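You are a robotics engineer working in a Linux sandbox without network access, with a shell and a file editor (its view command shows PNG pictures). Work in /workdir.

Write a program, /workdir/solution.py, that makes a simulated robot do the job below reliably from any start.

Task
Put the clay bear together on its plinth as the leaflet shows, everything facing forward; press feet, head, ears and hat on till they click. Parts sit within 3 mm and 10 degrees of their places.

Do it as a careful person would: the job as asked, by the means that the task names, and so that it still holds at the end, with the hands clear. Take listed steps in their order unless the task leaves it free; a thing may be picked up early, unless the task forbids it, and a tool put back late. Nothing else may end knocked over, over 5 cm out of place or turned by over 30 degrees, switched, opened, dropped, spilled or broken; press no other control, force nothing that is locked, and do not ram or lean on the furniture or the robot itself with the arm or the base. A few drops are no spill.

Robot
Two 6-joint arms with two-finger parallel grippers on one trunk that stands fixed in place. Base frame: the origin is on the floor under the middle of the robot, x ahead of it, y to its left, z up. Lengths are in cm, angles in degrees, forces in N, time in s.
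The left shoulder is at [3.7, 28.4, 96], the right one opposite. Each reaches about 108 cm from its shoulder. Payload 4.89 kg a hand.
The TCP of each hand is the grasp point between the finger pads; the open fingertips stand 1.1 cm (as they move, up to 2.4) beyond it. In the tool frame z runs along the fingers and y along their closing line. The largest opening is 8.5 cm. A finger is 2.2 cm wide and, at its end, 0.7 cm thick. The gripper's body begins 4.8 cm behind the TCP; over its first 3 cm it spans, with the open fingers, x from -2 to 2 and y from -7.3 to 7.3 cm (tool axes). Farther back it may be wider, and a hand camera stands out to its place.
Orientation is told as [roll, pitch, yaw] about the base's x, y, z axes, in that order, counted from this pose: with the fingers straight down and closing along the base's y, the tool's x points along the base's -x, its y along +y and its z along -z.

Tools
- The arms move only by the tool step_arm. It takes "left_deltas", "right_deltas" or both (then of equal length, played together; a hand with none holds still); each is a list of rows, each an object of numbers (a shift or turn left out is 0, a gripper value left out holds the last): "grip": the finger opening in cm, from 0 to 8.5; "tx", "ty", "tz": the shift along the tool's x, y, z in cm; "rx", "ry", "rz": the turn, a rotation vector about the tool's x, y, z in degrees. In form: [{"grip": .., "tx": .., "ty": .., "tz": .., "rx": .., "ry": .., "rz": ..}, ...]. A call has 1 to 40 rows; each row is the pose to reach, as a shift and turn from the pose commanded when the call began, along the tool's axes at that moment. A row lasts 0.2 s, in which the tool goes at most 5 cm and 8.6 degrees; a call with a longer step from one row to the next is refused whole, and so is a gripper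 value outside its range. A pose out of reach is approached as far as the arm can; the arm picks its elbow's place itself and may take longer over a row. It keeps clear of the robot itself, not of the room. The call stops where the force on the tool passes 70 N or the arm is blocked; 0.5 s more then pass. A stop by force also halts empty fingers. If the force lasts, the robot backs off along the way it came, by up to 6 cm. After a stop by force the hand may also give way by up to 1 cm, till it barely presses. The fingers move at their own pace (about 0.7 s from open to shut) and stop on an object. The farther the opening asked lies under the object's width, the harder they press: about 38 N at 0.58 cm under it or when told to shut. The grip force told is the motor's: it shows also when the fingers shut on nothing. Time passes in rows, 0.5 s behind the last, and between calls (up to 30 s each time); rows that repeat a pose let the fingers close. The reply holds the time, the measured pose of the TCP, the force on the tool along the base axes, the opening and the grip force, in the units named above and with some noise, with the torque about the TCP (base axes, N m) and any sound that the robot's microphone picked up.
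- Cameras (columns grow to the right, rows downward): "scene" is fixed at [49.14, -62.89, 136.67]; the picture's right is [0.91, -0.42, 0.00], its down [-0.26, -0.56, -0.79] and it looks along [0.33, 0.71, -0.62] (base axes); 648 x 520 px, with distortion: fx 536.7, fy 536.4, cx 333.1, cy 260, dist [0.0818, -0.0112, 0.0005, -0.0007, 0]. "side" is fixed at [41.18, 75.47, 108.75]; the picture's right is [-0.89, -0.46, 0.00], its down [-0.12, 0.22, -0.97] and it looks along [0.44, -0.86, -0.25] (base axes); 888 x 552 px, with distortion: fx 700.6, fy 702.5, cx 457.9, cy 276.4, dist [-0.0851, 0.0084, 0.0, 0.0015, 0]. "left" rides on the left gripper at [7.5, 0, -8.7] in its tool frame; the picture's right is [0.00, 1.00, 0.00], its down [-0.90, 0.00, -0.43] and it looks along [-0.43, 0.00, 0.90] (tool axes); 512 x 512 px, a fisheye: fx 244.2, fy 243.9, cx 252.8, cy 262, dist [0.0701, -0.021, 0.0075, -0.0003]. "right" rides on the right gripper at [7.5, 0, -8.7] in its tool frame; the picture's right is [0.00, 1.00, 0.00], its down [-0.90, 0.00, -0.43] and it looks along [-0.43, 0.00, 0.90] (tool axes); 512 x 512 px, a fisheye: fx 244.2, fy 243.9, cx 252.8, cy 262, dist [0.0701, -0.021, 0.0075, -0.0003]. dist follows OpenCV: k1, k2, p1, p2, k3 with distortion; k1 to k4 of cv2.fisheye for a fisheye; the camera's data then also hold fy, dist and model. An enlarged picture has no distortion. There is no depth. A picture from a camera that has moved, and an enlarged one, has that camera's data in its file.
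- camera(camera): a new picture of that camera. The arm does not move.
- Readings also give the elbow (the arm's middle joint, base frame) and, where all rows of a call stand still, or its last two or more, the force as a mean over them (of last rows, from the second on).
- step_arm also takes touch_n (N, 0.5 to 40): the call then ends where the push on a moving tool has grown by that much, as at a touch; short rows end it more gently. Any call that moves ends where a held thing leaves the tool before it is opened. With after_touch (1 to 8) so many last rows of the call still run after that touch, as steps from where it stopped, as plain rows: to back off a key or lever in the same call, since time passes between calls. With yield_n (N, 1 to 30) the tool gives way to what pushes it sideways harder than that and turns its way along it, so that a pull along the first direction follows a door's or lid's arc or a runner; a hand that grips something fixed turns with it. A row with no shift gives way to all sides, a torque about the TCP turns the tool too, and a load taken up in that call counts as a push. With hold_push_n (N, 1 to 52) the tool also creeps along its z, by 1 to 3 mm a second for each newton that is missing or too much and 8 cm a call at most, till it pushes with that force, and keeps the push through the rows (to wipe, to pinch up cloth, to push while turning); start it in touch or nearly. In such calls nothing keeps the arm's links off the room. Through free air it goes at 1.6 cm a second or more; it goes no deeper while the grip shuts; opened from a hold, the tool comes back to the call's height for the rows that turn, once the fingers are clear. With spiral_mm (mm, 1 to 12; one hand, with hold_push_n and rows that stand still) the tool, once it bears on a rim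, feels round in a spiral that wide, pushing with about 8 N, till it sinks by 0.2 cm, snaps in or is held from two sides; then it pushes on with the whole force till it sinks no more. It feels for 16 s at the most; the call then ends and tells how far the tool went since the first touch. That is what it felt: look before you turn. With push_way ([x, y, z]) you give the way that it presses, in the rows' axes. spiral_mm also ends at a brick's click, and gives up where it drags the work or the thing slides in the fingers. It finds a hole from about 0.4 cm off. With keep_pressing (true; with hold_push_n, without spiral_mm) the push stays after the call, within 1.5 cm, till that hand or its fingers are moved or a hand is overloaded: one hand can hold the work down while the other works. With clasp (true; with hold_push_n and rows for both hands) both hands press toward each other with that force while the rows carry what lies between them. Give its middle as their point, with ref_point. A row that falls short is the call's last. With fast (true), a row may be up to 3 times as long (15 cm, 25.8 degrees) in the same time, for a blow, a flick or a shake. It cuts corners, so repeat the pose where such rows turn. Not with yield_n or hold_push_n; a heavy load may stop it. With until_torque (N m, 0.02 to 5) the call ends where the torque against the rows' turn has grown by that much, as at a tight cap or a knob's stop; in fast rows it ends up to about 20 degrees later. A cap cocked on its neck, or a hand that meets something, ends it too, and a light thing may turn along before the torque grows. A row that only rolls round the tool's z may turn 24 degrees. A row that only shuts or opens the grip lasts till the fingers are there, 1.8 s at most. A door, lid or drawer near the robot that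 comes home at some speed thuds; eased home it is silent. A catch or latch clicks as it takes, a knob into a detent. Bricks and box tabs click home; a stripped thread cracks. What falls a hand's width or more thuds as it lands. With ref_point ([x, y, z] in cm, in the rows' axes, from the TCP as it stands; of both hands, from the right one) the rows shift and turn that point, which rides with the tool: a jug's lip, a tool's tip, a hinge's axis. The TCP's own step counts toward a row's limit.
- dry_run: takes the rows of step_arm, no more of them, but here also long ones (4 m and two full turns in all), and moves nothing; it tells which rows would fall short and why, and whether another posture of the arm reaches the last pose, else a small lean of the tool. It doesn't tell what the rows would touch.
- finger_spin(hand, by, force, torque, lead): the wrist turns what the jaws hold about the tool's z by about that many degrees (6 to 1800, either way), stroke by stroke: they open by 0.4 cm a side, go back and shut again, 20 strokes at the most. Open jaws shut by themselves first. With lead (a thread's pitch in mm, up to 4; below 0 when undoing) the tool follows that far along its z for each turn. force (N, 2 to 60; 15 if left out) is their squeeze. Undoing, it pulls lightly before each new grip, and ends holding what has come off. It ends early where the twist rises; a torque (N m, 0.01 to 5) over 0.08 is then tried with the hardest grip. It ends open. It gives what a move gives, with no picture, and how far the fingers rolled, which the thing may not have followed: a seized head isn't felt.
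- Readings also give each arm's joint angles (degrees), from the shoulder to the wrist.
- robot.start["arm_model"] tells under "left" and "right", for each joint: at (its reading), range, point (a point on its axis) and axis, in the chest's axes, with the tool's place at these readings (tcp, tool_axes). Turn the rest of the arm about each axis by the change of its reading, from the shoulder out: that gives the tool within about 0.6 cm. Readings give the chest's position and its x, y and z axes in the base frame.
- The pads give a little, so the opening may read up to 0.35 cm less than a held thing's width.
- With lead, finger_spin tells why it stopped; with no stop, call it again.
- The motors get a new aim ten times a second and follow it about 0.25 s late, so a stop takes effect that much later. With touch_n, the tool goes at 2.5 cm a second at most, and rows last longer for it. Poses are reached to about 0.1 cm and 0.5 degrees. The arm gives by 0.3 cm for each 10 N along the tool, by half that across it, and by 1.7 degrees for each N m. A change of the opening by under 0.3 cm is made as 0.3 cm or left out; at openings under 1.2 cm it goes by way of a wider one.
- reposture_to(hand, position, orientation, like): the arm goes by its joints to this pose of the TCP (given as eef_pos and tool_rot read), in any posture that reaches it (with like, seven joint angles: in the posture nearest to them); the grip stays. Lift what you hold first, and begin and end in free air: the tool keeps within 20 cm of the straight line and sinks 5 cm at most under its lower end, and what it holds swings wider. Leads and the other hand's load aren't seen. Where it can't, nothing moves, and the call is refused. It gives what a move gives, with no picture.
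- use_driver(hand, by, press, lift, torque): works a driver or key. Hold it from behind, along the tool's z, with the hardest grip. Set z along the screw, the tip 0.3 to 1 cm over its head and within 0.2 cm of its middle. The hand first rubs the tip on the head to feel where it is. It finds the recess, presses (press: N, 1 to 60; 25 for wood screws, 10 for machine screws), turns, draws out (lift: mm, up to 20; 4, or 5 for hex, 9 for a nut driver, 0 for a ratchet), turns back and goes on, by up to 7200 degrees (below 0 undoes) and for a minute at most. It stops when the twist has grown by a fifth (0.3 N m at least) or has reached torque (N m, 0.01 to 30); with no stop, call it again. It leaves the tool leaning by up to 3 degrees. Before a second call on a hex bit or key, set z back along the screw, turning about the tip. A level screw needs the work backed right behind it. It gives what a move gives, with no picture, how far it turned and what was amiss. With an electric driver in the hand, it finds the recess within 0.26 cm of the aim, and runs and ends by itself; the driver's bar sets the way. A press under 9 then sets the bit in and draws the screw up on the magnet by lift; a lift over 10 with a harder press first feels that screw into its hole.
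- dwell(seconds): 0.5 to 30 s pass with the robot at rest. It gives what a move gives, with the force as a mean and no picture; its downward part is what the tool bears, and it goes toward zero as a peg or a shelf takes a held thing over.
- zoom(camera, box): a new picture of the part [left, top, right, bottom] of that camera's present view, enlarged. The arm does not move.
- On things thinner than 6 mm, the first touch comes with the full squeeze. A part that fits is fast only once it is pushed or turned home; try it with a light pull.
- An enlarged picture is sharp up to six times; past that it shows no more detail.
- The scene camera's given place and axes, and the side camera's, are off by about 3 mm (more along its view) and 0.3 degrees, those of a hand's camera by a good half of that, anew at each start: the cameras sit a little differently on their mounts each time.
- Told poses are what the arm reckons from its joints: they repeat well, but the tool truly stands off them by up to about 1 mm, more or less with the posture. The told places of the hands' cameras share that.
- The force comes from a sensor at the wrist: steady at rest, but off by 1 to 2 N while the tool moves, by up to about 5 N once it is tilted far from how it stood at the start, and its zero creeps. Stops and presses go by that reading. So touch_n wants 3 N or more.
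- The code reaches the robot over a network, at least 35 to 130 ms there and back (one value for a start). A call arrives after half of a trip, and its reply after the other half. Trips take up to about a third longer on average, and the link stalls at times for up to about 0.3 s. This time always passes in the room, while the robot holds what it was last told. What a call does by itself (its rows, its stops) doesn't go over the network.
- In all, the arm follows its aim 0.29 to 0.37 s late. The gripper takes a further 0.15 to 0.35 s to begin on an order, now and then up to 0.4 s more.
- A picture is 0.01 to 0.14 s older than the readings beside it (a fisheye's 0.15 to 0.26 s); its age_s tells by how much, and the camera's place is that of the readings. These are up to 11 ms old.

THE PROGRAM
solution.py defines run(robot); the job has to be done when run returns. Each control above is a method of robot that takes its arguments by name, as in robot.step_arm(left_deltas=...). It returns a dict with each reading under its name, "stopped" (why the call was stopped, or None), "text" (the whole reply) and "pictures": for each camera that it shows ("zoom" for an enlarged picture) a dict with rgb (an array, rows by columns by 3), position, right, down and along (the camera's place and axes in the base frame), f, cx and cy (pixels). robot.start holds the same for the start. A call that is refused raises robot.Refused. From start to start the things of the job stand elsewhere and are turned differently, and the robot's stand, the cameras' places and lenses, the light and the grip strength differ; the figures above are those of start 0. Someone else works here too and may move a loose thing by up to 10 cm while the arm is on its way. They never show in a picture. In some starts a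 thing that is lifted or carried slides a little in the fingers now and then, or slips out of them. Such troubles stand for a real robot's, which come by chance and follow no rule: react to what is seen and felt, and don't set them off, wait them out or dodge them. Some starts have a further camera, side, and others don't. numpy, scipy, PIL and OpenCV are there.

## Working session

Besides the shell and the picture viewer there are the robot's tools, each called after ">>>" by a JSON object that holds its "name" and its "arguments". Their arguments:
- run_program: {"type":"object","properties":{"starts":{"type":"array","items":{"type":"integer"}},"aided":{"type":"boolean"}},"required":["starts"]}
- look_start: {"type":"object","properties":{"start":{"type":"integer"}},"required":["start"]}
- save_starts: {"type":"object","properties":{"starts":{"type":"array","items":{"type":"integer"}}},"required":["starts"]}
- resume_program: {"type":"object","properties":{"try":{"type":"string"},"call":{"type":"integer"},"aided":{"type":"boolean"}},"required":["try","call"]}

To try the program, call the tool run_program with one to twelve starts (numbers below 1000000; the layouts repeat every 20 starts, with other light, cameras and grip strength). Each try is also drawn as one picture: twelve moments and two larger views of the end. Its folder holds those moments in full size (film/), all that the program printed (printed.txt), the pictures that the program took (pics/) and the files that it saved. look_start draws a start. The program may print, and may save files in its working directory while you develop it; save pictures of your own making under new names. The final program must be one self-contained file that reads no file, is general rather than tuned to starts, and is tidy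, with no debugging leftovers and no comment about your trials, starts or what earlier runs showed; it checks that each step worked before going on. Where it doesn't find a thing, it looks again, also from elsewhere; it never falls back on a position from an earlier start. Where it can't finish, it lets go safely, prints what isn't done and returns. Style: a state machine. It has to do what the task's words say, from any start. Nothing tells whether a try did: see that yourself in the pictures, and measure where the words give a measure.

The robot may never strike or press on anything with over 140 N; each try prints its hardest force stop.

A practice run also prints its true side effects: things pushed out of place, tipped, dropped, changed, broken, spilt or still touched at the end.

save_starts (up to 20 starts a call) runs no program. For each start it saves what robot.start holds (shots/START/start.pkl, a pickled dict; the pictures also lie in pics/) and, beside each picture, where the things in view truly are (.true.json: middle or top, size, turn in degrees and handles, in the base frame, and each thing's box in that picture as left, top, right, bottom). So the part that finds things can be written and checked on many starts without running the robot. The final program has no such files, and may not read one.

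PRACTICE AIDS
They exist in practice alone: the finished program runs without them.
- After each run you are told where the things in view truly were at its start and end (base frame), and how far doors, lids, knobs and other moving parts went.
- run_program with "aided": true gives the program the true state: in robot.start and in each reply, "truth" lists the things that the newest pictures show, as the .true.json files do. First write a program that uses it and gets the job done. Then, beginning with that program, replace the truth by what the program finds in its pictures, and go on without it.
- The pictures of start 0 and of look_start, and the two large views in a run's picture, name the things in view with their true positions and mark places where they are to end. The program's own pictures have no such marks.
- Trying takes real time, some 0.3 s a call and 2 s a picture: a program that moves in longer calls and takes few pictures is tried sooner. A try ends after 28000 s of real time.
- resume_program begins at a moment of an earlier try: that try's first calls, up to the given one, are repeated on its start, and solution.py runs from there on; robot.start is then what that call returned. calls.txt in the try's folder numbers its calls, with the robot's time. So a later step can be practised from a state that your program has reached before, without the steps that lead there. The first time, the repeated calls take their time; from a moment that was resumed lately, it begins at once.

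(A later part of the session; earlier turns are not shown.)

```bash
cd /workdir && cat src/c_robot_model.py src/d_vision.py
```

```text
# ------------------------------------------------------- the robot's own build

FINGERS_DOWN = np.diag([-1.0, 1.0, -1.0])
LENS = pose(turn(Y, -25.49) @ np.array([[0, -1, 0], [1, 0, 0], [0, 0, 1.0]]), (7.5, 0, -8.7))
WIDEST, PAD_HALF, PAD_LENGTH = 8.5, 1.1, 3.75


def fingertip(width):
    """How far the fingertips stand beyond the TCP at this opening."""
    return float(np.sqrt(5.7 ** 2 - (width / 2 - 0.57) ** 2) - 3.26)


def hand_boxes(width):
    """The hand as boxes in the tool frame: low and high corners.  The first four are the fingers."""
    h, tip = width / 2, fingertip(width)
    root = tip - PAD_LENGTH
    paired = [(PAD_HALF, h, h + 0.7, root, tip),
              (0.75, h + 0.7, h + 1.35, root, tip - 0.6),
              (1.5, h, h + 3.3, tip - 5.6, root),
              (1.95, min(h, 0.4 + 0.6 * h), min(h + 4.6, 7.5), -4.8, max(tip - 4.6, -4.7))]
    boxes = [((-x, min(s * y0, s * y1), z0), (x, max(s * y0, s * y1), z1))
             for x, y0, y1, z0, z1 in paired for s in (-1, 1)]
    boxes += [((-2, -7.4, -9.4), (2, 7.4, -4.8)), ((-3.8, -3.8, -30), (3.8, 3.8, -10)),
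              ((-5.5, -1.5, -12.2), (-2, 1.5, -8.3)), ((3.7, -1.5, -12.9), (9.9, 1.5, -8.3))]
    return np.array(boxes).transpose(1, 0, 2)


def tool_pose(reading, side):
    roll, pitch, yaw = reading[side + "_tool_rot"]
    return pose(turn(Z, yaw) @ turn(Y, pitch) @ turn(X, roll) @ FINGERS_DOWN, reading[side + "_eef_pos"])


class Kinematics:
    """One arm with its elbow up and its wrist unflipped.  The right arm is the left one mirrored."""

    def __init__(self, start, side):
        model = start["arm_model"][side]
        used = [0, 1, 3, 4, 5, 6]
        self.mirror = np.array([1, 1 if side == "left" else -1, 1.0])
        p = (np.array(model["point"])[used] + start["chest position"]) * self.mirror
        tcp = (np.array(model["tcp"]) + start["chest position"]) * self.mirror
        across, axis5, axis6 = (np.array(model["axis"][i]) * self.mirror for i in (1, 5, 6))
        wrist = p[5] + axis6 * ((p[4] - p[5]) @ axis6)
        flat = np.eye(3) - np.outer(across, across)
        self.base = p[0]
        self.upper, self.fore = length(flat @ (p[2] - p[0])), length(flat @ (p[3] - p[2]))
        self.aside = abs((wrist - p[0]) @ across)
        self.link, self.tool = abs((wrist - p[4]) @ axis5), length(tcp - wrist)
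        self.limits = np.array(model["range"], float)[used] + [
            (5, -5), (5, -5), (12, -8), (5, -5), (0, 0), (4, -4)]
        self.limits[4] = (14, 164)

    def frames(self, q):
        """The elbow, the forearm's end, the two wrist centres and the tool's axes, for the left arm."""
        R1 = turn(Z, -q[0])
        elbow = self.base + self.upper * (R1 @ turn(Y, q[1]))[:, 2]
        end = elbow + self.fore * (R1 @ turn(Y, q[1] + q[2]))[:, 2]
        R4 = R1 @ turn(Y, q[1] + q[2] - q[3])
        first = end - self.aside * R1[:, 1]
        R = R4 @ turn(X, q[4] - 90) @ turn(Z, q[5]) @ FINGERS_DOWN
        return elbow, end, first, first + self.link * R4[:, 0], R

    def forward(self, q):
        *_, wrist, R = self.frames(q)
        return pose(self.mirror[:, None] * R * self.mirror, (wrist + self.tool * R[:, 2]) * self.mirror)

    def bones(self, q):
        """The forearm and the wrist housings as balls: centres and radii."""
        elbow, end, first, wrist, _ = self.frames(q)
        rods = [(elbow, end, 7, 5.5), (end, first, 4, 5.0), (first - 0.2 * (wrist - first), wrist, 4, 4.6)]
        centres = np.vstack([np.linspace(a, b, n) for a, b, n, _ in rods]) * self.mirror
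        return centres, np.concatenate([np.full(n, r) for _, _, n, r in rods])

    def solve(self, T, strict=True):
        """The joint angles for a pose of the tool, or None when it is out of reach."""
        R = self.mirror[:, None] * T[:3, :3] * self.mirror
        wrist = T[:3, 3] * self.mirror - self.tool * R[:, 2] - self.base
        far = np.hypot(wrist[0], wrist[1])
        if far < self.aside + 5:
            return None
        q1 = -bearing(wrist) - np.degrees(np.arcsin(self.aside / far))
        R1 = turn(Z, -q1)
        way = R1.T @ R[:, 2]
        q5 = 90 + np.degrees(np.arcsin(np.clip(way[1], -1, 1)))
        pitch = np.degrees(np.arctan2(-way[0], -way[2]))
        R4 = R1 @ turn(Y, pitch)
        q6 = bearing(((R4 @ turn(X, q5 - 90)).T @ R @ FINGERS_DOWN)[:, 0])
        out, _, up = R1.T @ (wrist - self.link * R4[:, 0])
        bend = (out ** 2 + up ** 2 - self.upper ** 2 - self.fore ** 2) / (2 * self.upper * self.fore)
        if strict and abs(bend) > 1:
            return None
        q3 = np.arccos(np.clip(bend, -1, 1))
        q2 = np.degrees(np.arctan2(out, up) - np.arctan2(self.fore * np.sin(q3), self.upper + self.fore * np.cos(q3)))
        q = np.array([q1, q2, np.degrees(q3), q2 + np.degrees(q3) - pitch, q5, q6])
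        if strict and ((q < self.limits[:, 0]) | (q > self.limits[:, 1])).any():
            return None
        return q


# -------------------------------------------------------------------- vision

class View:
    """A picture from a hand camera, with where the camera and the hand were."""

    def __init__(self, picture, mount, tool, width):
        self.rgb, self.tool, self.width = picture["rgb"], tool, width
        self.size = np.array(self.rgb.shape[1::-1])
        self.focal = np.array([picture["f"], picture.get("fy", picture["f"])])
        self.middle = np.array([picture["cx"], picture["cy"]])
        self.bend = picture["dist"] if picture.get("model") == "fisheye" else None
        self.told = pose(np.array([picture[k] for k in ("right", "down", "along")]).T, picture["position"])
        self.camera = self.told @ mount
        self.cache = {}

    def posed(self, camera):
        view = copy.copy(self)
        view.camera = camera
        return view

    @property
    def eye(self):
        return self.camera[:3, 3]

    def fisheye(self, theta):
        return theta * (1 + sum(k * theta ** (2 * i + 2) for i, k in enumerate(self.bend)))

    def project(self, points):
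        c = (np.atleast_2d(points) - self.eye) @ self.camera[:3, :3]
        if self.bend is None:
            return c[:, :2] / np.maximum(c[:, 2:], 0.5) * self.focal + self.middle
        r = np.hypot(c[:, 0], c[:, 1]) + 1e-9
        return c[:, :2] * (self.fisheye(np.arctan2(r, c[:, 2])) / r)[:, None] * self.focal + self.middle

    def ground(self, pixel, z):
        """Where the ray of a pixel meets the level z."""
        flat = (np.asarray(pixel) - self.middle) / self.focal
        if self.bend is not None:
            thetas = np.linspace(0, 1.5, 300)
            flat = unit(flat) * np.tan(np.interp(length(flat), self.fisheye(thetas), thetas))
        ray = self.camera[:3, :3] @ np.r_[flat, 1]
        return self.eye + ray * (z - self.eye[2]) / min(ray[2], -1e-3)

    def scale(self, point):
        """Pixels a cm at this point, in the direction that is shown coarsest."""
        return self.focal[0] / (length(point - self.eye) if self.bend is not None else
                                max((point - self.eye) @ self.camera[:3, 2], 1))

    def frames(self, pixels, border=4):
        inside = ((pixels > border) & (pixels < self.size - 1 - border)).all(1)
        if self.bend is not None:
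            inside &= np.linalg.norm((pixels - self.middle) / self.focal, axis=1) < 1.15
        return inside

    def behind_hand(self, points, grow=0.04):
        """Which points the camera's own hand hides."""
        to_tool = inverse(self.tool)
        p, eye = apply(to_tool, points), apply(to_tool, self.eye)
        low, high = hand_boxes(self.width)[:, :-2]
        rays = (eye - p + 1e-9)[:, None]
        a, b = (low - grow - p[:, None]) / rays, (high + grow - p[:, None]) / rays
        return (np.minimum(a, b).max(2).clip(0) < np.maximum(a, b).min(2).clip(max=1)).any(1)

    def sees(self, points, others=(), grow=0.04):
        seen = self.frames(self.project(points)) & ~self.behind_hand(points, grow)
        for thing in others:
            back = inverse(thing.pose)
            local, eye = apply(back, points), apply(back, self.eye)
            for solid in thing.shape.solids:
                seen &= ~solid.hides(local, eye, -0.03)
        return seen

    def layer(self, name):
        """A colour channel or a colour mask, with the table's wood balanced to grey."""
        if "colour" not in self.cache:
            smooth = cv2.GaussianBlur(self.rgb.astype(np.float32), (0, 0), 0.8)
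            self.cache["colour"] = smooth / np.float32(255 * wood_tint(smooth[::2, ::2]))
        if name not in self.cache:
            r, g, b = np.moveaxis(self.cache["colour"], 2, 0)
            self.cache[name] = np.ascontiguousarray({
                "red": lambda: r - g, "blue": lambda: (b - r) / 2, "yellow": lambda: g - b, "light": lambda: (r + g) / 2,
                "shade": lambda: -np.log(g + 0.02), "pallor": lambda: g / (r + 0.02),
                "is red": lambda: (g < 0.66 * r) & (r > 0.12),
                "is blue": lambda: (b > 2.15 * r) & (g > 1.3 * r) & (b > 0.3),
                "is yellow": lambda: (g - b > 0.135 * r) & (g > 0.78 * r) & (g > 0.25),
                "is pale": lambda: (b > 1.17 * r) & (b < 2 * r) & (g > 0.8 * r) & (r > 0.33),
                "is wood": lambda: (abs(g - r) < 0.2 * r) & (b > 0.65 * r) & (b < 1.22 * r) & (r > 0.1),
            }[name](), np.float32)
        return self.cache[name]

    def sample(self, name, pixels):
        pixels = np.asarray(pixels, np.float32)
        flat = pixels.reshape(-1, 2)
        rows = np.resize(flat, (-(-len(flat) // 512), 512, 2))
        values = cv2.remap(self.layer(name), rows, None, cv2.INTER_LINEAR, borderMode=cv2.BORDER_REPLICATE)
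        return values.reshape(-1, *values.shape[2:])[:len(flat)].reshape(pixels.shape[:-1] + values.shape[2:])


def wood_tint(rgb):
    """The colour of the table in a picture that is mostly table."""
    pixels = rgb.reshape(-1, 3).astype(float) + 1
    g, b = pixels[:, 1] / pixels[:, 0], pixels[:, 2] / pixels[:, 0]
    wood = (b > 0.4) & (b < 0.7) & (g > 0.68) & (g < 0.93) & (g - b > 0.17) & (pixels[:, 0] > 80)
    return np.array([1, np.median(g[wood]), np.median(b[wood])]) if wood.sum() > 2000 else np.array([1, 0.81, 0.57])


def outline(view, thing, others=(), spacing=5.0):
    """The visible edges of a thing: points, their outward normals in the picture, inks and loop sizes."""
    eye = apply(inverse(thing.pose), view.eye)
    points, normals, inks, sizes = [], [], [], []
    for piece in thing.shape.solids + thing.shape.marks:
        if isinstance(piece, Solid):
            pixels = view.project(apply(thing.pose, piece.points))
            order = cv2.convexHull(pixels.astype(np.float32), returnPoints=False)[:, 0]
            loop, pixels, facing = piece.points[order], pixels[order], np.ones(len(order), bool)
        else:
            loop, pixels = piece.rim, view.project(apply(thing.pose, piece.rim))
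            rays = eye - loop
            facing = np.sum(rays * piece.rim_normals, 1) > 0.25 * np.linalg.norm(rays, axis=1)
            if not facing.any():
                continue
        sides = np.roll(pixels, -1, 0) - pixels
        lengths = np.linalg.norm(sides, axis=1) + 1e-9
        ends = np.r_[0, np.cumsum(lengths)]
        marks = np.arange(spacing / 2, ends[-1], max(spacing, ends[-1] / 220))
        k = np.searchsorted(ends, marks) - 1
        share = ((marks - ends[k]) / lengths[k])[:, None]
        found = loop[k] * (1 - share) + np.roll(loop, -1, 0)[k] * share
        area = cv2.contourArea(pixels.astype(np.float32), True)
        keep = facing[k]
        for solid in thing.shape.solids:
            if solid is not piece and (isinstance(piece, Solid) or solid is not thing.shape.solids[0]):
                keep = keep & ~solid.hides(found, eye, -0.02)
        points.append(apply(thing.pose, found[keep]))
        normals.append((np.c_[sides[k, 1], -sides[k, 0]] / lengths[k, None] * np.sign(area))[keep])
        inks += [piece.ink] * int(keep.sum())
        sizes += [abs(area) / ends[-1] * 2] * int(keep.sum())
    points, inks = np.vstack(points), np.array(inks)
    seen = view.sees(points, others)
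    for other in others:
        back = inverse(other.pose)
        local, beyond = apply(back, points), apply(back, 2 * points - view.eye)
        for solid in other.shape.solids:
            if solid.ink == "red":
                seen &= (inks != "red") | ~solid.hides(local, beyond, -0.03)
    return points[seen], np.vstack(normals)[seen], inks[seen], np.array(sizes)[seen]


def edges(view, thing, others, reach):
    """Seek the picture's edges within reach (cm) of a thing's outline.

    Gives the outline's points where one was found, how far off it is (cm), the way
    in space in which that is measured, and how many points were looked at.
    """
    points, normals, inks, sizes = outline(view, thing, others)
    if len(points) == 0:
        return np.zeros((0, 3)), np.zeros(0), np.zeros((0, 3)), 0
    local = (points - view.eye) @ view.camera[:3, :3]
    scale = view.focal[0] / local[:, 2]
    span = float(np.clip(reach * np.median(scale), 2.5, 70))
    step = max(0.5, span / 30)
    ticks = np.arange(-span - 4 * step, span + 4.1 * step, step)
    lines = view.project(points)[:, None] + ticks[None, :, None] * normals[:, None]
    fall = np.zeros(lines.shape[:2])
    blur = max(1.0, 0.004 * np.median(scale), step) / step
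    for ink in set(inks):
        mine = inks == ink
        name = "colour" if ink == "any" else ink.lstrip("-")
        slope = gaussian_filter1d(view.sample(name, lines[mine]), blur, axis=1, order=1) * blur
        if ink == "any":
            fall[mine] = np.sqrt(np.mean(slope ** 2, 2))
        else:
            fall[mine] = slope if ink[0] == "-" else -slope
    score = fall / (1 + (ticks / span) ** 2) * (abs(ticks) <= np.maximum(2.5, 0.8 * sizes)[:, None])
    best = score[:, 2:-2].argmax(1) + 2
    before, peak, after = (fall[np.arange(len(best)), best + d] for d in (-1, 0, 1))
    found = (peak > 0.014) & (peak >= before) & (peak >= after)
    offset = ticks[best] + step * np.clip(0.5 * (before - after) / (before - 2 * peak + after - 1e-9), -1, 1)
    ways = np.c_[normals, -np.sum(normals * local[:, :2], 1) / local[:, 2]] @ view.camera[:3, :3].T
    return points[found], (offset / scale)[found], ways[found], len(points)


def robust_step(rows, offsets, weights, prior, strayed, width):
    """The step that best meets the rows, with outliers played down and a pull back to the prior."""
    step = np.zeros(rows.shape[1])
    for shrink in (2.5, 1.7, 1.2, 1, 1):
        w = weights / (1 + ((offsets - rows @ step) / (width * shrink)) ** 2) ** 2
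        step = np.linalg.solve(rows.T @ (rows * w[:, None]) + prior, rows.T @ (w * offsets) - prior @ strayed)
    return step


def leeway(degrees, cm, axes=np.eye(3)):
    """How far a pose may be off, about and along these axes, as an information matrix."""
    both = np.kron(np.eye(2), axes)
    spread = np.r_[np.radians(degrees) * np.ones(3), cm * np.ones(3)]
    return both @ np.diag(spread ** -2.0) @ both.T


RESTING = leeway((0.15, 0.15, 30), (2, 2, 0.03))
LYING = leeway((1.5, 1.5, 30), (2, 2, 0.1))
COARSE, FINE = (0.6, 0.35, 0.2, 0.12, 0.08, 0.08), (0.25, 0.15, 0.08, 0.08)


def fit(thing, views, prior, others=(), reaches=COARSE):
    """Fit a thing's outline to the views.  Gives the thing as fitted and the share of its outline that agrees."""
    start, agreement = thing, 0.0
    tolerance = max(0.04, 1.7 / min(view.scale(thing.centre) for view in views)) + 0.02 * (len(views) > 1)
    for reach in reaches:
        rows, offsets, weights, looked = [], [], [], 0
        for view in views:
            points, offset, ways, count = edges(view, thing, others, reach)
            rows.append(np.c_[np.cross(points - thing.centre, ways), ways])
            offsets.append(offset)
            weights.append(np.full(len(offset), min(1, 60 / max(count, 1)) / max(0.008, reach / 12) ** 2))
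            looked += count
        rows, offsets = np.vstack(rows), np.concatenate(offsets)
        if len(offsets) < 12:
            return start, 0.0
        strayed = np.r_[rotation_vector(thing.pose @ inverse(start.pose)), thing.centre - start.centre]
        step = robust_step(rows, offsets, np.concatenate(weights), prior, strayed, max(0.6 * tolerance, reach / 3.5))
        thing = thing.at(shifted(turned(thing.pose, rotation(step[:3]), thing.centre), step[3:]))
        agreement = np.sum(abs(offsets - rows @ step) < tolerance) / looked
    return thing, float(agreement)


def calibrate(plinth, views, mount):
    """Fit the plinth and a camera's error on its mount to views from different sides."""
    prior = np.zeros((12 + 3 * len(views),) * 2)
    prior[:6, :6] = leeway((0.1, 0.1, 20), 2)
    prior[6:12, 6:12] = leeway(0.17, (0.15, 0.15, 0.22))
    prior[12:, 12:] = np.eye(3 * len(views)) / 0.03 ** 2
    state = np.r_[np.zeros(6), rotation_vector(mount), mount[:3, 3], np.zeros(3 * len(views))]
    start = plinth
    for reach in (0.7, 0.5, 0.3, 0.15, 0.1, 0.08):
        rows, offsets = [], []
        for i, view in enumerate(views):
            view = view.posed(shifted(view.told @ mount, state[12 + 3 * i:15 + 3 * i]))
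            points, offset, ways, _ = edges(view, plinth, (), reach)
            row = np.zeros((len(points), len(state)))
            row[:, :6] = np.c_[np.cross(points - plinth.centre, ways), ways]
            row[:, 6:12] = -np.c_[np.cross(points - view.eye, ways) @ view.camera[:3, :3], ways @ view.camera[:3, :3]]
            row[:, 12 + 3 * i:15 + 3 * i] = -ways
            rows.append(row)
            offsets.append(offset)
        offsets = np.concatenate(offsets)
        weights = np.full(len(offsets), 0.2 / max(0.012, reach / 12) ** 2)
        state += robust_step(np.vstack(rows), offsets, weights, prior, state, max(0.025, reach / 3.5))
        plinth = start.at(shifted(turned(start.pose, rotation(state[:3]), start.centre), state[3:6]))
        mount = pose(rotation(state[6:9]), state[9:12])
    return plinth, mount
```

```bash
cd /workdir && cat src/e_finding.py src/h_hand.py
```

```text
# ------------------------------------------------------------- finding things

SPOKES = oval(1, 1, 2, 16)
YAWS = np.arange(0, 360, 5)
SPINS = np.array([turn(Z, yaw) for yaw in YAWS])


def plinth_places(views, levels):
    """Where a dark disc of the plinth's size may lie on lighter wood, the likeliest place first."""
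    xs, ys = np.arange(25, 121), np.arange(-70, 71)
    flat = np.stack(np.meshgrid(xs, ys, indexing="ij"), -1).reshape(-1, 2)
    scores = np.zeros((len(levels), len(xs), len(ys)))
    for score, level in zip(scores, levels):
        points = np.c_[flat, np.full(len(flat), level + PLINTH_TOP / 2)]
        for view in views:
            pixels = view.project(points)
            seen = view.sees(points).reshape(score.shape)
            shade, wood, red = (view.sample(name, pixels).reshape(score.shape) for name in ("shade", "is wood", "is red"))
            inside, outside = np.array([shade, seen * np.maximum(wood, red)]), np.array([shade, seen * wood])
            for spoke, gap in itertools.product(SPOKES, (0.8, 1.8)):
                inner = np.roll(inside, -np.rint(spoke * (PLINTH_RADIUS - gap)).astype(int), (1, 2))
                outer = np.roll(outside, -np.rint(spoke * (PLINTH_RADIUS + gap)).astype(int), (1, 2))
                score += inner[1] * outer[1] * np.clip(inner[0] - outer[0] - 0.15, -0.3, 0.3) / (9.6 * len(views))
    places = []
    while len(places) < 3 and scores.max() > 0.2:
        k, i, j = np.unravel_index(scores.argmax(), scores.shape)
        places.append(np.array([xs[i], ys[j], levels[k]], float))
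        scores[:, np.hypot(xs[:, None] - xs[i], ys - ys[j]) < 8] = 0
    return places


def plinth_yaws(plinth, views):
    """The turns of the plinth that put its pegs, or the feet on them, where the pictures show them."""
    pegs = np.array([(s * FOOT_PEG[0], FOOT_PEG[1], PLINTH_TOP + 0.5) for s in (-1, 1)])
    yaws = np.arange(0, 360, 2)
    points = np.vstack([apply(plinth.pose, pegs @ turn(Z, yaw).T) for yaw in yaws])
    score = np.zeros(len(yaws))
    for view in views:
        pixels = view.project(points)
        shade = view.sample("shade", pixels)
        stands_out = np.maximum(np.clip(np.median(shade) - shade, 0, 0.5) * 2, view.sample("is red", pixels))
        score += (stands_out * view.sees(points)).reshape(-1, 2).prod(1)
    score = gaussian_filter1d(score, 1.5, mode="wrap")
    best = []
    while len(best) < 6 and score.max() > 0.02:
        best.append(yaws[score.argmax()])
        score[abs((yaws - best[-1] + 180) % 360 - 180) < 12] = 0
    return best


def find_leaflets(views, level):
    """The standing leaflets: pale boards whose lower edge and corners have wood beside them."""
    slope = unit(LEAFLET_SLOPE)
    pairs = [(x * X + 0.8 * slope, x * X - 1.2 * Y) for x in np.linspace(-0.95, 0.95, 12) * LEAFLET_HALF]
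    pairs += [(s * (LEAFLET_HALF - 1) * X + up * slope, s * (LEAFLET_HALF + 1.5) * X + up * slope)
              for s in (-1, 1) for up in (1, 2, 3, 4.5, 6)]
    probes = np.array(pairs).transpose(1, 0, 2).reshape(-1, 3)
    places = np.array(list(itertools.product(np.arange(50, 125, 1.0), np.arange(-110, 70, 1.5), [level])))
    yaws = np.arange(-126, -53, 4)
    scores = np.zeros((len(yaws), len(places)))
    for view in views:
        likely = np.flatnonzero(view.sample("is wood", view.project(places - 2 * X))
                                * sum(view.sample("is pale", view.project(places + up * (X / 2 + Z))) for up in (1, 2)))
        for score, yaw in zip(scores, yaws):
            pixels = view.project((places[likely, None] + probes @ turn(Z, yaw).T).reshape(-1, 3))
            pale, wood = ((view.sample(name, pixels) * view.frames(pixels)).reshape(len(likely), 2, -1)
                          for name in ("is pale", "is wood"))
            score[likely] += np.mean((pale * (1 - wood))[:, 0] * (wood * (1 - pale))[:, 1], 1)
    found = []
    while len(found) < 2 and scores.max() > 0.6:
        k, i = np.unravel_index(scores.argmax(), scores.shape)
        leaflet = Thing("leaflet", pose(turn(Z, yaws[k]), places[i]))
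        found.append(fit(leaflet, views, leeway((0.1, 0.1, 3), (1, 1.5, 0.1)), reaches=(1.5, 1, 0.6))[0])
        found[-1].note = scores.max()
        scores[:, np.linalg.norm(places - places[i], axis=1) < 40] = 0
    return found


def unexplained(view, colour, known):
    """The mask of a colour, without what the known things account for."""
    mask = (view.layer("is " + colour) > 0.5).astype(np.uint8)
    cover = np.zeros_like(mask)
    for thing in known:
        for solid in thing.shape.solids:
            points = thing.shape.skin if thing.kind == "leaflet" else solid.points
            if thing.kind == "leaflet" or solid.ink == colour:
                points = apply(thing.pose, solid.centre + (points - solid.centre) * (1 + 0.3 / solid.radius))
                hull = cv2.convexHull(np.clip(view.project(points), -2e4, 2e4).round().astype(np.int32))
                cv2.fillConvexPoly(cover, hull, 1)
    return mask * (1 - cv2.dilate(cover, np.ones((3, 3), np.uint8)))


def spots(view, level, known):
    """The coloured patches on the table that no known thing accounts for: colour and place, the boldest first."""
    found = []
    for colour in sorted(set(COLOURS.values())):
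        count, labels, stats, middles = cv2.connectedComponentsWithStats(unexplained(view, colour, known))
        for label in range(1, count):
            at = view.ground(middles[label], level + 1)
            if 0.35 < stats[label, cv2.CC_STAT_AREA] / view.scale(at) ** 2 < 150 and view.sees(at[None])[0]:
                found.append((view.layer(colour)[labels == label].sum(), colour, at))
    return [spot[1:] for spot in sorted(found, key=lambda spot: -spot[0])]


def guesses(view, colour, at, level, known):
    """Parts that would look like the patch of colour at this place, each with its misfit (cm)."""
    size = int(0.25 * view.scale(at)) | 1
    mask = cv2.morphologyEx(unexplained(view, colour, known), cv2.MORPH_OPEN, np.ones((3, 3), np.uint8))
    labels = cv2.connectedComponents(cv2.dilate(mask, np.ones((size, size), np.uint8)))[1] * mask
    pixels = np.argwhere(labels)[:, ::-1]
    if len(pixels) == 0:
        return []
    x, y = pixels[np.linalg.norm(pixels - view.project(at), axis=1).argmin()]
    support = (pixels[labels[labels > 0] == labels[y, x]] @ SPOKES.T).max(0)
    middle = support @ SPOKES / 8
    found = []
    for kind in (kind for kind in COLOURS if COLOURS[kind] == colour):
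        points = np.vstack([s.points[::3] if len(s.points) > 200 else s.points
                            for s in SHAPES[kind].solids if s.ink == colour])
        for down in RESTS[kind]:
            lying = resting(kind, down, 0, 0, 0, level)
            place = view.ground(middle, lying.centre[2])
            spun = apply(lying.pose, points) @ SPINS.transpose(0, 2, 1) + place * (1, 1, 0)
            miss = support - (view.project(spun.reshape(-1, 3)).reshape(len(YAWS), -1, 2) @ SPOKES.T).max(1)
            shifts = miss @ SPOKES / 8
            misfit = np.sqrt(np.mean((miss - shifts @ SPOKES.T) ** 2, 1)) / view.scale(at)
            for i in np.flatnonzero((misfit <= np.roll(misfit, 1)) & (misfit <= np.roll(misfit, -1))):
                x, y, _ = view.ground(middle + shifts[i], lying.centre[2])
                found.append((misfit[i], resting(kind, down, YAWS[i], x, y, level)))
    return sorted(found, key=lambda pair: pair[0])


def paint_evidence(thing, view, others):
    """How much of a part's paint shows where it should, less what is missing: a share of all of it."""
    painted = [mark for mark in thing.shape.marks if mark.painted]
    if not painted:
        return 0.0
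    points = apply(thing.pose, np.vstack([mark.inside for mark in painted]))
    normals = np.vstack([mark.inside_normals for mark in painted]) @ thing.pose[:3, :3].T
    areas = np.concatenate([mark.areas for mark in painted])
    rays = view.eye - points
    facing = np.clip(np.sum(rays * normals, 1) / np.linalg.norm(rays, axis=1) * 3 - 0.5, 0, 1)
    there = np.clip((view.sample("pallor", view.project(points)) - 0.55) * 8, -1, 1)
    return float(np.sum(areas * facing * there * view.sees(points, others)) / areas.sum())


def differs(a, b):
    """Whether two readings of one patch differ by more than which side is the front."""
    if a.kind != b.kind or length(a.centre - b.centre) > 1:
        return True
    if a.kind == "hat":
        return angle(a.pose[:3, 2], b.pose[:3, 2]) > 25
    return twist(a.pose, b.pose) > 25 and (a.kind == "collar" or twist(a.pose @ HALF_TURN, b.pose) > 25)


def rate(thing, views, others):
    """Fit a guess to each view.  Gives its score, the part as fitted, and how clearly the paint tells its front."""
    fits = [fit(Thing(thing.kind, thing.pose, thing.shape.unpainted()), [view], LYING, others, (0.45, 0.25, 0.15, 0.1))
            for view in views]
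    flips = [np.eye(4), HALF_TURN] if thing.kind in FRONTED else [np.eye(4)]
    paints = [sum(paint_evidence(thing.at(fitted.pose @ flip), view, others) for (fitted, _), view in zip(fits, views))
              for flip in flips]
    fitted = thing.at(max(fits, key=lambda pair: pair[1])[0].pose @ flips[np.argmax(paints)])
    usual = angle(fitted.pose[2, :3], -RESTS[thing.kind][0]) < 8
    agreement = np.mean(sorted(agreement for _, agreement in fits)[-2:])
    return (agreement + 0.25 * np.clip(max(paints), -1, 1) + 0.08 * usual, fitted,
            np.ptp(paints) if thing.kind in FRONTED else 1)


def identify(views, colour, at, level, known):
    """The part that best explains the patch of colour at a place, or None."""
    options = []
    for view in views:
        found = guesses(view, colour, at, level, known)
        for misfit, thing in found[:20]:
            if misfit < min(found[0][0] + 0.06, 0.35) and all(differs(thing, other) for other in options):
                options.append(thing)
    near = [thing for thing in known if thing.kind != "leaflet" and length(thing.centre - at) < 15]
    rated = [rate(thing, views, near) for thing in options]
    score, best, front = max(rated, key=lambda rating: rating[0], default=(0, None, 0))
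    if score < 0.35:
        return None
    rival = max([other_score for other_score, other, _ in rated if differs(other, best)], default=0)
    best.sure = score > 0.45 and score - rival > 0.1 and front > 0.3
    best.note = (round(score, 2), round(rival, 2), round(front, 2), len(rated))
    return best


# --------------------------------------------------------------------- a hand

class Trouble(Exception):
    """A step did not go as planned; the state machine looks again and goes on from what it finds."""


class Hand:
    """Moves one arm and takes its camera's pictures."""

    def __init__(self, robot, side, readings):
        self.robot, self.side, self.readings = robot, side, readings
        self.arm = Kinematics(robot.start, side)
        self.lens = robot.start["pictures"][side]
        self.mount, self.tint = np.eye(4), wood_tint(self.lens["rgb"])

    @property
    def pose(self):
        return tool_pose(self.readings, self.side)

    @property
    def width(self):
        return self.readings[self.side + "_width"]

    @property
    def squeeze(self):
        return self.readings[self.side + "_finger_force"]

    @property
    def force(self):
        return np.array(self.readings[self.side + "_wrist_force"])

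    def send(self, rows, **options):
        reply = self.robot.step_arm(**{self.side + "_deltas": rows}, **options)
        self.readings.update(reply)
        return reply

    def follow(self, poses, grip=None, **options):
        """Go through these poses, one a row.  Gives the reply of the last call."""
        while True:
            origin, rows = self.pose, []
            for T in poses[:40]:
                if twist(origin, T) > 150:
                    break
                step = inverse(origin) @ T
                values = np.r_[step[:3, 3], np.degrees(rotation_vector(step))]
                rows.append(dict(zip(("tx", "ty", "tz", "rx", "ry", "rz"), values.tolist())))
            if grip is not None:
                rows = [dict(row, grip=float(np.clip(grip, 0, WIDEST))) for row in rows]
            reply, poses = self.send(rows, **options), poses[len(rows):]
            if reply["stopped"] or not poses:
                return reply

    def line(self, goal, cm=1.0, rest=2, **options):
        """Go straight to a pose at so many cm a row, and rest there for some rows."""
        here = self.pose
        n = int(max(length(goal[:3, 3] - here[:3, 3]) / cm, twist(here, goal) / 5)) + 1
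        return self.follow([between(here, goal, (i + 1) / n) for i in range(n)] + [goal] * rest, **options)

    def grip(self, width):
        return self.send([{"grip": float(np.clip(width, 0, WIDEST))}])

    def view(self, picture):
        return View(picture, self.mount, self.pose, self.width, self.tint)

    def wide(self):
        return self.view(self.robot.camera(camera=self.side)["pictures"][self.side])

    def aimed(self, tool=None, width=None):
        """What the camera would see from this pose of the tool, without a picture."""
        tool = self.pose if tool is None else tool
        return View(self.lens, self.mount, tool, self.width if width is None else width, self.tint).posed(
            tool @ LENS @ self.mount)

    def close_up(self, points, border=1.0):
        """An enlarged picture that holds these points with a border (cm) round them."""
        lens = self.aimed()
        pixels = lens.project(points)
        room = border * lens.focal[0] / np.linalg.norm(np.atleast_2d(points) - lens.eye, axis=1).min()
        low, high = pixels.min(0) - room, pixels.max(0) + room
        half = np.clip((high - low).max() / 2, 42, 170)
        middle = np.clip((low + high) / 2, half + 8, lens.size - half - 8)
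        box = [int(v) for v in (*(middle - half), *(middle + half))]
        return self.view(self.robot.zoom(camera=self.side, box=box)["pictures"]["zoom"])
```

```bash
cd /workdir && cat dev/load.py dev/sheet.py dev/x1.py dev/x2.py dev/t2.py dev/t3.py dev/truth.py
```

```text
import glob,sys
sys.path.insert(0,'/workdir/dev')
for f in sorted(glob.glob('/workdir/src/[a-z]_*.py')): exec(compile(open(f).read(),f,'exec'),globals())
import pickle,time
from sheet import sheet
np.set_printoptions(precision=3,suppress=True,linewidth=160)
def draw(view,things,others=(),k=2):
    im=cv2.resize(view.rgb[:,:,::-1],None,fx=k,fy=k)
    for t in things:
        p=outline(view,t,[o for o in list(things)+list(others) if o is not t])[0]
        for u in view.project(p): cv2.circle(im,tuple(int(round(c*k+(k-1)/2)) for c in u),k,(0,255,0),-1)
    return im
import sys,cv2,numpy as np,glob,os
def sheet(files,out,cols=5,size=384):
    ims=[]
    for f in files:
        im=cv2.imread(f) if isinstance(f,str) else f
        s=size/max(im.shape[:2]); im=cv2.resize(im,None,fx=s,fy=s,interpolation=cv2.INTER_AREA)
        c=np.zeros((size,size,3),np.uint8); c[:im.shape[0],:im.shape[1]]=im[:size,:size]
        if isinstance(f,str): cv2.putText(c,os.path.basename(f)[:-4],(3,14),0,.5,(0,255,0),1)
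        ims.append(c)
    while len(ims)%cols: ims.append(ims[0]*0)
    cv2.imwrite(out,np.vstack([np.hstack(ims[i:i+cols]) for i in range(0,len(ims),cols)]))
if __name__=='__main__':
    sheet(sys.argv[3:],'/workdir/view/s.png',int(sys.argv[1]),int(sys.argv[2]))
import pickle
N=[0]; LOG=[]
def draw(view,things,others=(),k=1):
    im=view.rgb[:,:,::-1].copy()
    for t in things:
        p=outline(view,t,[o for o in list(things)+list(others) if o is not t])[0]
        for u in view.project(p): cv2.circle(im,tuple(int(round(c)) for c in u),1,(0,255,0),-1)
    return im
def keep(tag,view,things):
    cv2.imwrite(f'v{N[0]:03d}_{tag}.png',draw(view,things)); N[0]+=1
    v=copy.copy(view); v.cache={}; LOG.append((tag,{k:x for k,x in v.__dict__.items()},[(t.kind,t.pose) for t in things])); pickle.dump(LOG,open('views.pkl','wb'))
def jmove(h,T,hi=None,grip=None):
    pts=[h.pose]
    if hi:
        A=h.pose; A[2,3]=max(A[2,3],hi); B=T.copy(); B[2,3]=max(B[2,3],hi); pts+=[A,B]
    pts.append(T); out=[]
    for A,B in zip(pts,pts[1:]):
        a,b=h.arm.solve(A,False),h.arm.solve(B,False)
        if h.arm.solve(B) is None: print('  !! out of reach',np.round(b))
        n=int(max(length(A[:3,3]-B[:3,3])/3,abs(a-b).max()/5))+1
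        out+=[h.arm.forward(a+(b-a)*(i+1)/n) for i in range(n)]
    r=h.follow(out+[T,T],grip=grip)
    if r['stopped']: print('  STOP',r['stopped'])
def grasp(closing,approach,tip,w):
    y,z=unit(closing),unit(approach); return pose(np.array([np.cross(y,z),y,z]).T,np.array(tip)-fingertip(w)*z)
def st(h,r,tag):
    extra={k:v for k,v in r.items() if k not in('text','pictures','truth','stopped','t') and not k.startswith(('left_','right_','chest','left joints','right joints'))}
    print(f"   {tag}: t={r['t']} pos={r[h.side+'_eef_pos']} F={r[h.side+'_wrist_force']} tq={r[h.side+'_torque']} w={h.width} sq={h.squeeze}",(r['stopped'] or '')[:70],extra or '')
def show(T): return f"{np.round(T[:3,3],3)} rot {np.round(np.degrees(rotation_vector(T)),1)}"
def calib(h,pl):
    V=[]; s=1 if h.side=='left' else -1
    for yaw,lean,dist in((0,10,20),(-70*s,30,24),(40*s,35,27)):
        R=turn(Z,yaw)@turn(Y,-lean)@FINGERS_DOWN; d=R@turn(Y,-15)@Z
        jmove(h,pose(R,pl.centre-dist*d-R@LENS[:3,3]),hi=92); V.append(h.close_up(apply(pl.pose,pl.shape.corners)))
    pl,h.mount=calibrate(pl,V,h.mount); print('calib',show(pl.pose),show(h.mount)); return pl
def in_hand(h,view,th,rel,others=()):
    f,a=fit(th.at(h.pose@rel),[view],leeway((1.5,3,1.5),(.1,.05,.1),h.pose[:3,:3]),others,reaches=(.4,.3,.2,.12,.08,.08)); return inverse(h.pose)@f.pose,a,f
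def pick(h,th,G,w,shut=0):
    T=th.pose@G; z=T[:3,2]; jmove(h,shifted(T,-6*z),hi=92,grip=w+1.4)
    v=h.close_up(apply(th.pose,th.shape.corners)); th,a=fit(th,[v],RESTING); keep('pre',v,[th]); print(' pre',th.kind,show(th.pose),a)
    T=th.pose@G; h.line(shifted(T,-2*z)); r=h.line(T,cm=.4,touch_n=4); st(h,r,'down'); print('    want',np.round(T[:3,3],2))
    r=h.grip(shut); st(h,r,'shut'); rel=inverse(h.pose)@th.pose
    r=h.line(shifted(h.pose,(0,0,4))); st(h,r,'lift')
    v=h.close_up(apply(h.pose@rel,th.shape.corners)); rel2,a,f=in_hand(h,v,th,rel); keep('held',v,[f]); print(' held',show(inverse(rel)@rel2),a)
    return rel2
def place(h,th,rel,parent,slot,way,depth,w,others,press=0,hover=2.5):
    d=parent.pose[:3,:3]@way
    jmove(h,shifted(parent.pose@slot@inverse(rel),-(depth+hover)*d),hi=parent.pose[2,3]+(slot@inverse(rel))[2,3]+depth+4 if way[2] else 92)
    for gap in (hover,.4):
        f=th.at(h.pose@rel); v=h.close_up(np.vstack([apply(f.pose,f.shape.corners),apply(parent.pose,parent.shape.corners)]),.5)
        parent,a=fit(parent,[v],leeway((.2,.2,1),(.3,.3,.1)),others+[f],reaches=FINE); rel2,b,f=in_hand(h,v,th,rel,others+[parent]); keep('hover',v,[parent,f])
        print(' hover',show(parent.pose),round(a,2),'| slid',show(inverse(rel)@rel2),round(b,2)); rel=rel2
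        T=parent.pose@slot@inverse(rel); h.line(shifted(T,-(depth+.4)*d),cm=.6); print('    off',show(inverse(shifted(T,-(depth+.4)*d))@h.pose))
    r=h.line(shifted(T,.15*d),cm=.15 if depth<1 else .4,touch_n=4); st(h,r,'in'); print('    left to go',round((T[:3,3]-h.pose[:3,3])@d,3))
    if press:
        for n in (8,14,22,32,45):
            r=h.line(shifted(h.pose,(.3+n*.03)*d),cm=.1,touch_n=min(n,40)); st(h,r,f'press{n}'); print('    left to go',round((T[:3,3]-h.pose[:3,3])@d,3))
            if 'click' in r['text']: print(r['text'][-300:]); break
    r=h.send([{}]); st(h,r,'rest')
    r=h.grip(w+.7); st(h,r,'open'); r=h.line(shifted(h.pose,-5*h.pose[:3,2]),cm=.8); st(h,r,'away')
    f=th.at(parent.pose@slot); v=h.close_up(np.vstack([apply(f.pose,f.shape.corners),apply(parent.pose,parent.shape.corners)]),.5)
    parent,a=fit(parent,[v],leeway((.2,.2,1),(.3,.3,.1)),others+[f],reaches=FINE); f,b=fit(f,[v],leeway(5,.2),others+[parent]); keep('done',v,[parent,f])
    print(' done',show(inverse(parent.pose@slot)@f.pose),round(a,2),round(b,2)); return parent,f
def run(robot):
    rd=dict(robot.start); L,R=Hand(robot,'left',rd),Hand(robot,'right',rd)
    up=lambda k,x,y,yaw:Thing(k,pose(turn(Z,yaw),(x,y,73.5)))
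    park=lambda h:jmove(h,pose(FINGERS_DOWN,(48,45 if h is L else -45,103)),hi=98)
    park(R); pl=calib(L,up('plinth',81.8,-4,-90)); tz=pl.pose[2,3]
    up=lambda k,x,y,yaw:Thing(k,pose(turn(Z,yaw),(x,y,tz)))
    on=[]
    for th,s in((up('foot',87.6,9.9,87),1),(up('foot',93.4,12,-166),-1)):
        G=grasp(-X,-Z,(0,0,.3),2.6) if s==1 else grasp(-X,turn(X,0)@-Z,(0,0,.3),2.6)
        rel=pick(L,th,G,2.6); pl,f=place(L,th,rel,pl,pose(None,(s*2.2,-3.92,PLINTH_TOP)),-Z,.72,2.6,on,1); on.append(f)
    th=up('body',80.3,14.4,-111); rel=pick(L,th,grasp(Y,-Z,(0,0,2.8),4.8),4.8)
    pl,body=place(L,th,rel,pl,pose(None,(0,.4,PLINTH_TOP)),-Z,POST_TOP-PLINTH_TOP,4.8,on); on.append(pl)
    for th,s in((up('arm',72.7,25,-171),-1),(up('arm',91.6,31.2,45),1)):
        rel=pick(L,th,grasp(Y*s,-Z,(.2*s,0,1.6),2.2),2.2)
        body,f=place(L,th,rel,body,pose(None,(s*(BODY_SIDE+ARM_HALF),0,DOWEL_Z-ARM_HOLE_Z)),-s*X,2.0,2.2,on,hover=1.5); on.append(f)
    park(L)
import pickle
def jmove(h,T,grip=None):
    A=h.pose; a,b=h.arm.solve(A,False),h.arm.solve(T,False)
    if h.arm.solve(T) is None: print('  !! out of reach',np.round(b))
    n=int(max(length(A[:3,3]-T[:3,3])/3,abs(a-b).max()/4))+1
    r=h.follow([h.arm.forward(a+(b-a)*(i+1)/n) for i in range(n)]+[T,T],grip=grip)
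    if r['stopped']: print('  STOP',r['stopped'])
    return r
def run(robot):
    rd=dict(robot.start); H=[Hand(robot,'left',rd),Hand(robot,'right',rd)]; LOG=[]; TR={}
    def keep(tag,h,v):
        d=dict(v.__dict__); d['rgb']=cv2.imencode('.png',v.rgb)[1]; d['cache']={}; LOG.append((tag,h.side,d))
    def wide(tag,h):
        r=robot.camera(camera=h.side); keep(tag,h,h.view(r['pictures'][h.side]))
        tr=r['truth']; tr=tr['things'] if isinstance(tr,dict) else tr
        for t in tr: TR[(t['name'],tuple(t['centre']))]=t
    park=lambda h,s:pose(turn(Z,-28*s)@turn(Y,-25)@FINGERS_DOWN,(44,42*s,108))
    for h,s in zip(H,(1,-1)):
        jmove(h,park(h,s)); wide('park',h)
    p=[t for t in TR.values() if 'plinth' in t['name']][0]['centre']
    for h,s in zip(H,(1,-1)):
        jmove(h,pose(turn(Y,-22)@FINGERS_DOWN,(p[0]-10,p[1]+15*s,106))); wide('survey',h)
        done=[]
        for t in list(TR.values()):
            if t['name'].split()[-1] in('arm','body','ear','foot','head','collar','hat'):
                c=np.array(t['centre'])
                if not any(v.frames(v.project(c),100)[0] for v in done):
                    v=h.close_up(c[None],4.5); done.append(v); keep('zoom',h,v)
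        jmove(h,park(h,s))
    pickle.dump((LOG,list(TR.values())),open('data.pkl','wb'))
exec(open('/workdir/dev/load.py').read())
from truth import truth
def views_start(s):
    d=pickle.load(open(f'/workdir/shots/{s}/start.pkl','rb'))
    return [View(d['pictures'][k],np.eye(4),tool_pose(d,k),d[k+'_width']) for k in('left','right')]
def load(path):
    L,T=pickle.load(open(path,'rb')); out=[]
    for tag,side,d in L:
        v=View.__new__(View); v.__dict__.update(d); v.rgb=cv2.imdecode(d['rgb'],1); out.append((tag,side,v))
    return out,T
if __name__=='__main__':
  ims=[]
  for s in range(20):
    V=views_start(s); t=time.time(); P=plinth_places(V,np.arange(56,92,2)); t1=time.time()
    tr={t['name']:t for t in truth(s)}
    Ls=find_leaflets(V,73.5); t2=time.time()
    print(s,[tuple(p) for p in np.array(P).tolist()],tr.get('round plinth',{}).get('centre'),f'{t1-t:.1f} {t2-t1:.1f}',[(l.pose[:2,3].round(1).tolist(),round(bearing(l.pose[:3,0]))) for l in Ls])
    ims.append(cv2.resize(draw(V[1],Ls),(400,400),interpolation=cv2.INTER_AREA))
  cv2.imwrite('/workdir/view/s.png',np.vstack([np.hstack(ims[i:i+4]) for i in (0,4,8)]))
__name__='x'
exec(open('/workdir/dev/t2.py').read())
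def true_thing(t):
    k=t['name'].split()[-1]
    if k=='ear': R=turn(Z,t['yaw']+180)@turn(X,-90)
    else: R=turn(Z,t['yaw'])
    return Thing(k,pose(R,np.array(t['centre'])-R@SHAPES[k].centre))
for s in (3,4,6,8,9):
    L,T=load(f'/workdir/runs/007_start{s}/data.pkl'); T=[true_thing(t) for t in T if t['name'].split()[-1] in COLOURS]
    W=[v for tag,side,v in L if tag=='survey']; ZV=[(side,v) for tag,side,v in L if tag=='zoom']
    P=plinth_places(W,np.arange(56,92,2)); pl=Thing('plinth',pose(turn(Z,-90),P[0])); pl,a=fit(pl,W,leeway((.1,.1,.1),2),reaches=(1.5,1,.5,.3))
    Ls=find_leaflets(W,pl.pose[2,3]); print('start',s,pl.pose[:3,3],plinth_yaws(pl,W)[0],[(l.pose[:2,3].round(1).tolist(),round(bearing(l.pose[:3,0])),round(l.note,2)) for l in Ls])
    known=[pl]+Ls; level=73.5
    for w in W:
        todo=spots(w,level,known)
        for colour,at in todo:
            if length(at-pl.pose[:3,3])>60 or sum(COLOURS.get(t.kind)==colour for t in known)>=dict(red=8).get(colour,1): continue
            V=[]
            for sd in('left','right'):
                c=[v for side,v in ZV if side==sd and v.frames(v.project(at),40)[0] and angle(at-v.eye,v.camera[:3,2])<52]
                if c: V.append(min(c,key=lambda v:length(v.project(at)[0]-256)))
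            t=time.time(); th=identify(V,colour,at,level,known) if V else None; dt=time.time()-t
            if th is None: print('   none',colour,at,len(V)); continue
            tt=min(T,key=lambda q:length(q.centre-th.centre)); known.append(th)
            if not th.sure or twist(th.pose,tt.pose)>25 and th.kind not in('hat','arm') or th.kind!=tt.kind: print('  ',th.kind,th.sure,np.array(th.note),len(V),f'{dt:.1f}s','OK' if not differs(th,tt) else 'WRONG '+tt.kind,(th.centre-tt.centre).round(2),round(min(twist(th.pose@S,tt.pose) for S in SYMMETRIES[th.kind])))
import json,glob
def truth(s):
    th={}
    for f in glob.glob(f'/workdir/shots/{s}/pics/*.true.json'):
        for t in json.load(open(f))['things']:
            th[(t['name'],tuple(t['centre']))]=t
    return [th[k] for k in sorted(th)]
if __name__=='__main__':
    import pickle
    for s in range(20):
        d=pickle.load(open(f'/workdir/shots/{s}/start.pkl','rb'))
        print('---',s,d['left_eef_pos'],d['left_tool_rot'],d['right_eef_pos'],d['right_tool_rot'],d['chest position'],list(d['pictures']), [tuple(p['rgb'].shape[:2]) for p in d['pictures'].values()])
        print('  '+'; '.join(f"{t['name'].split()[-1]} {t['centre'][0]},{t['centre'][1]} {t['yaw']:.0f}"+(f"/{t['tilt']}" if t['tilt'] else '') for t in truth(s) if t['name'].split()[-1] in('arm','body','ear','foot','head','collar','hat','plinth','leaflet')))
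```

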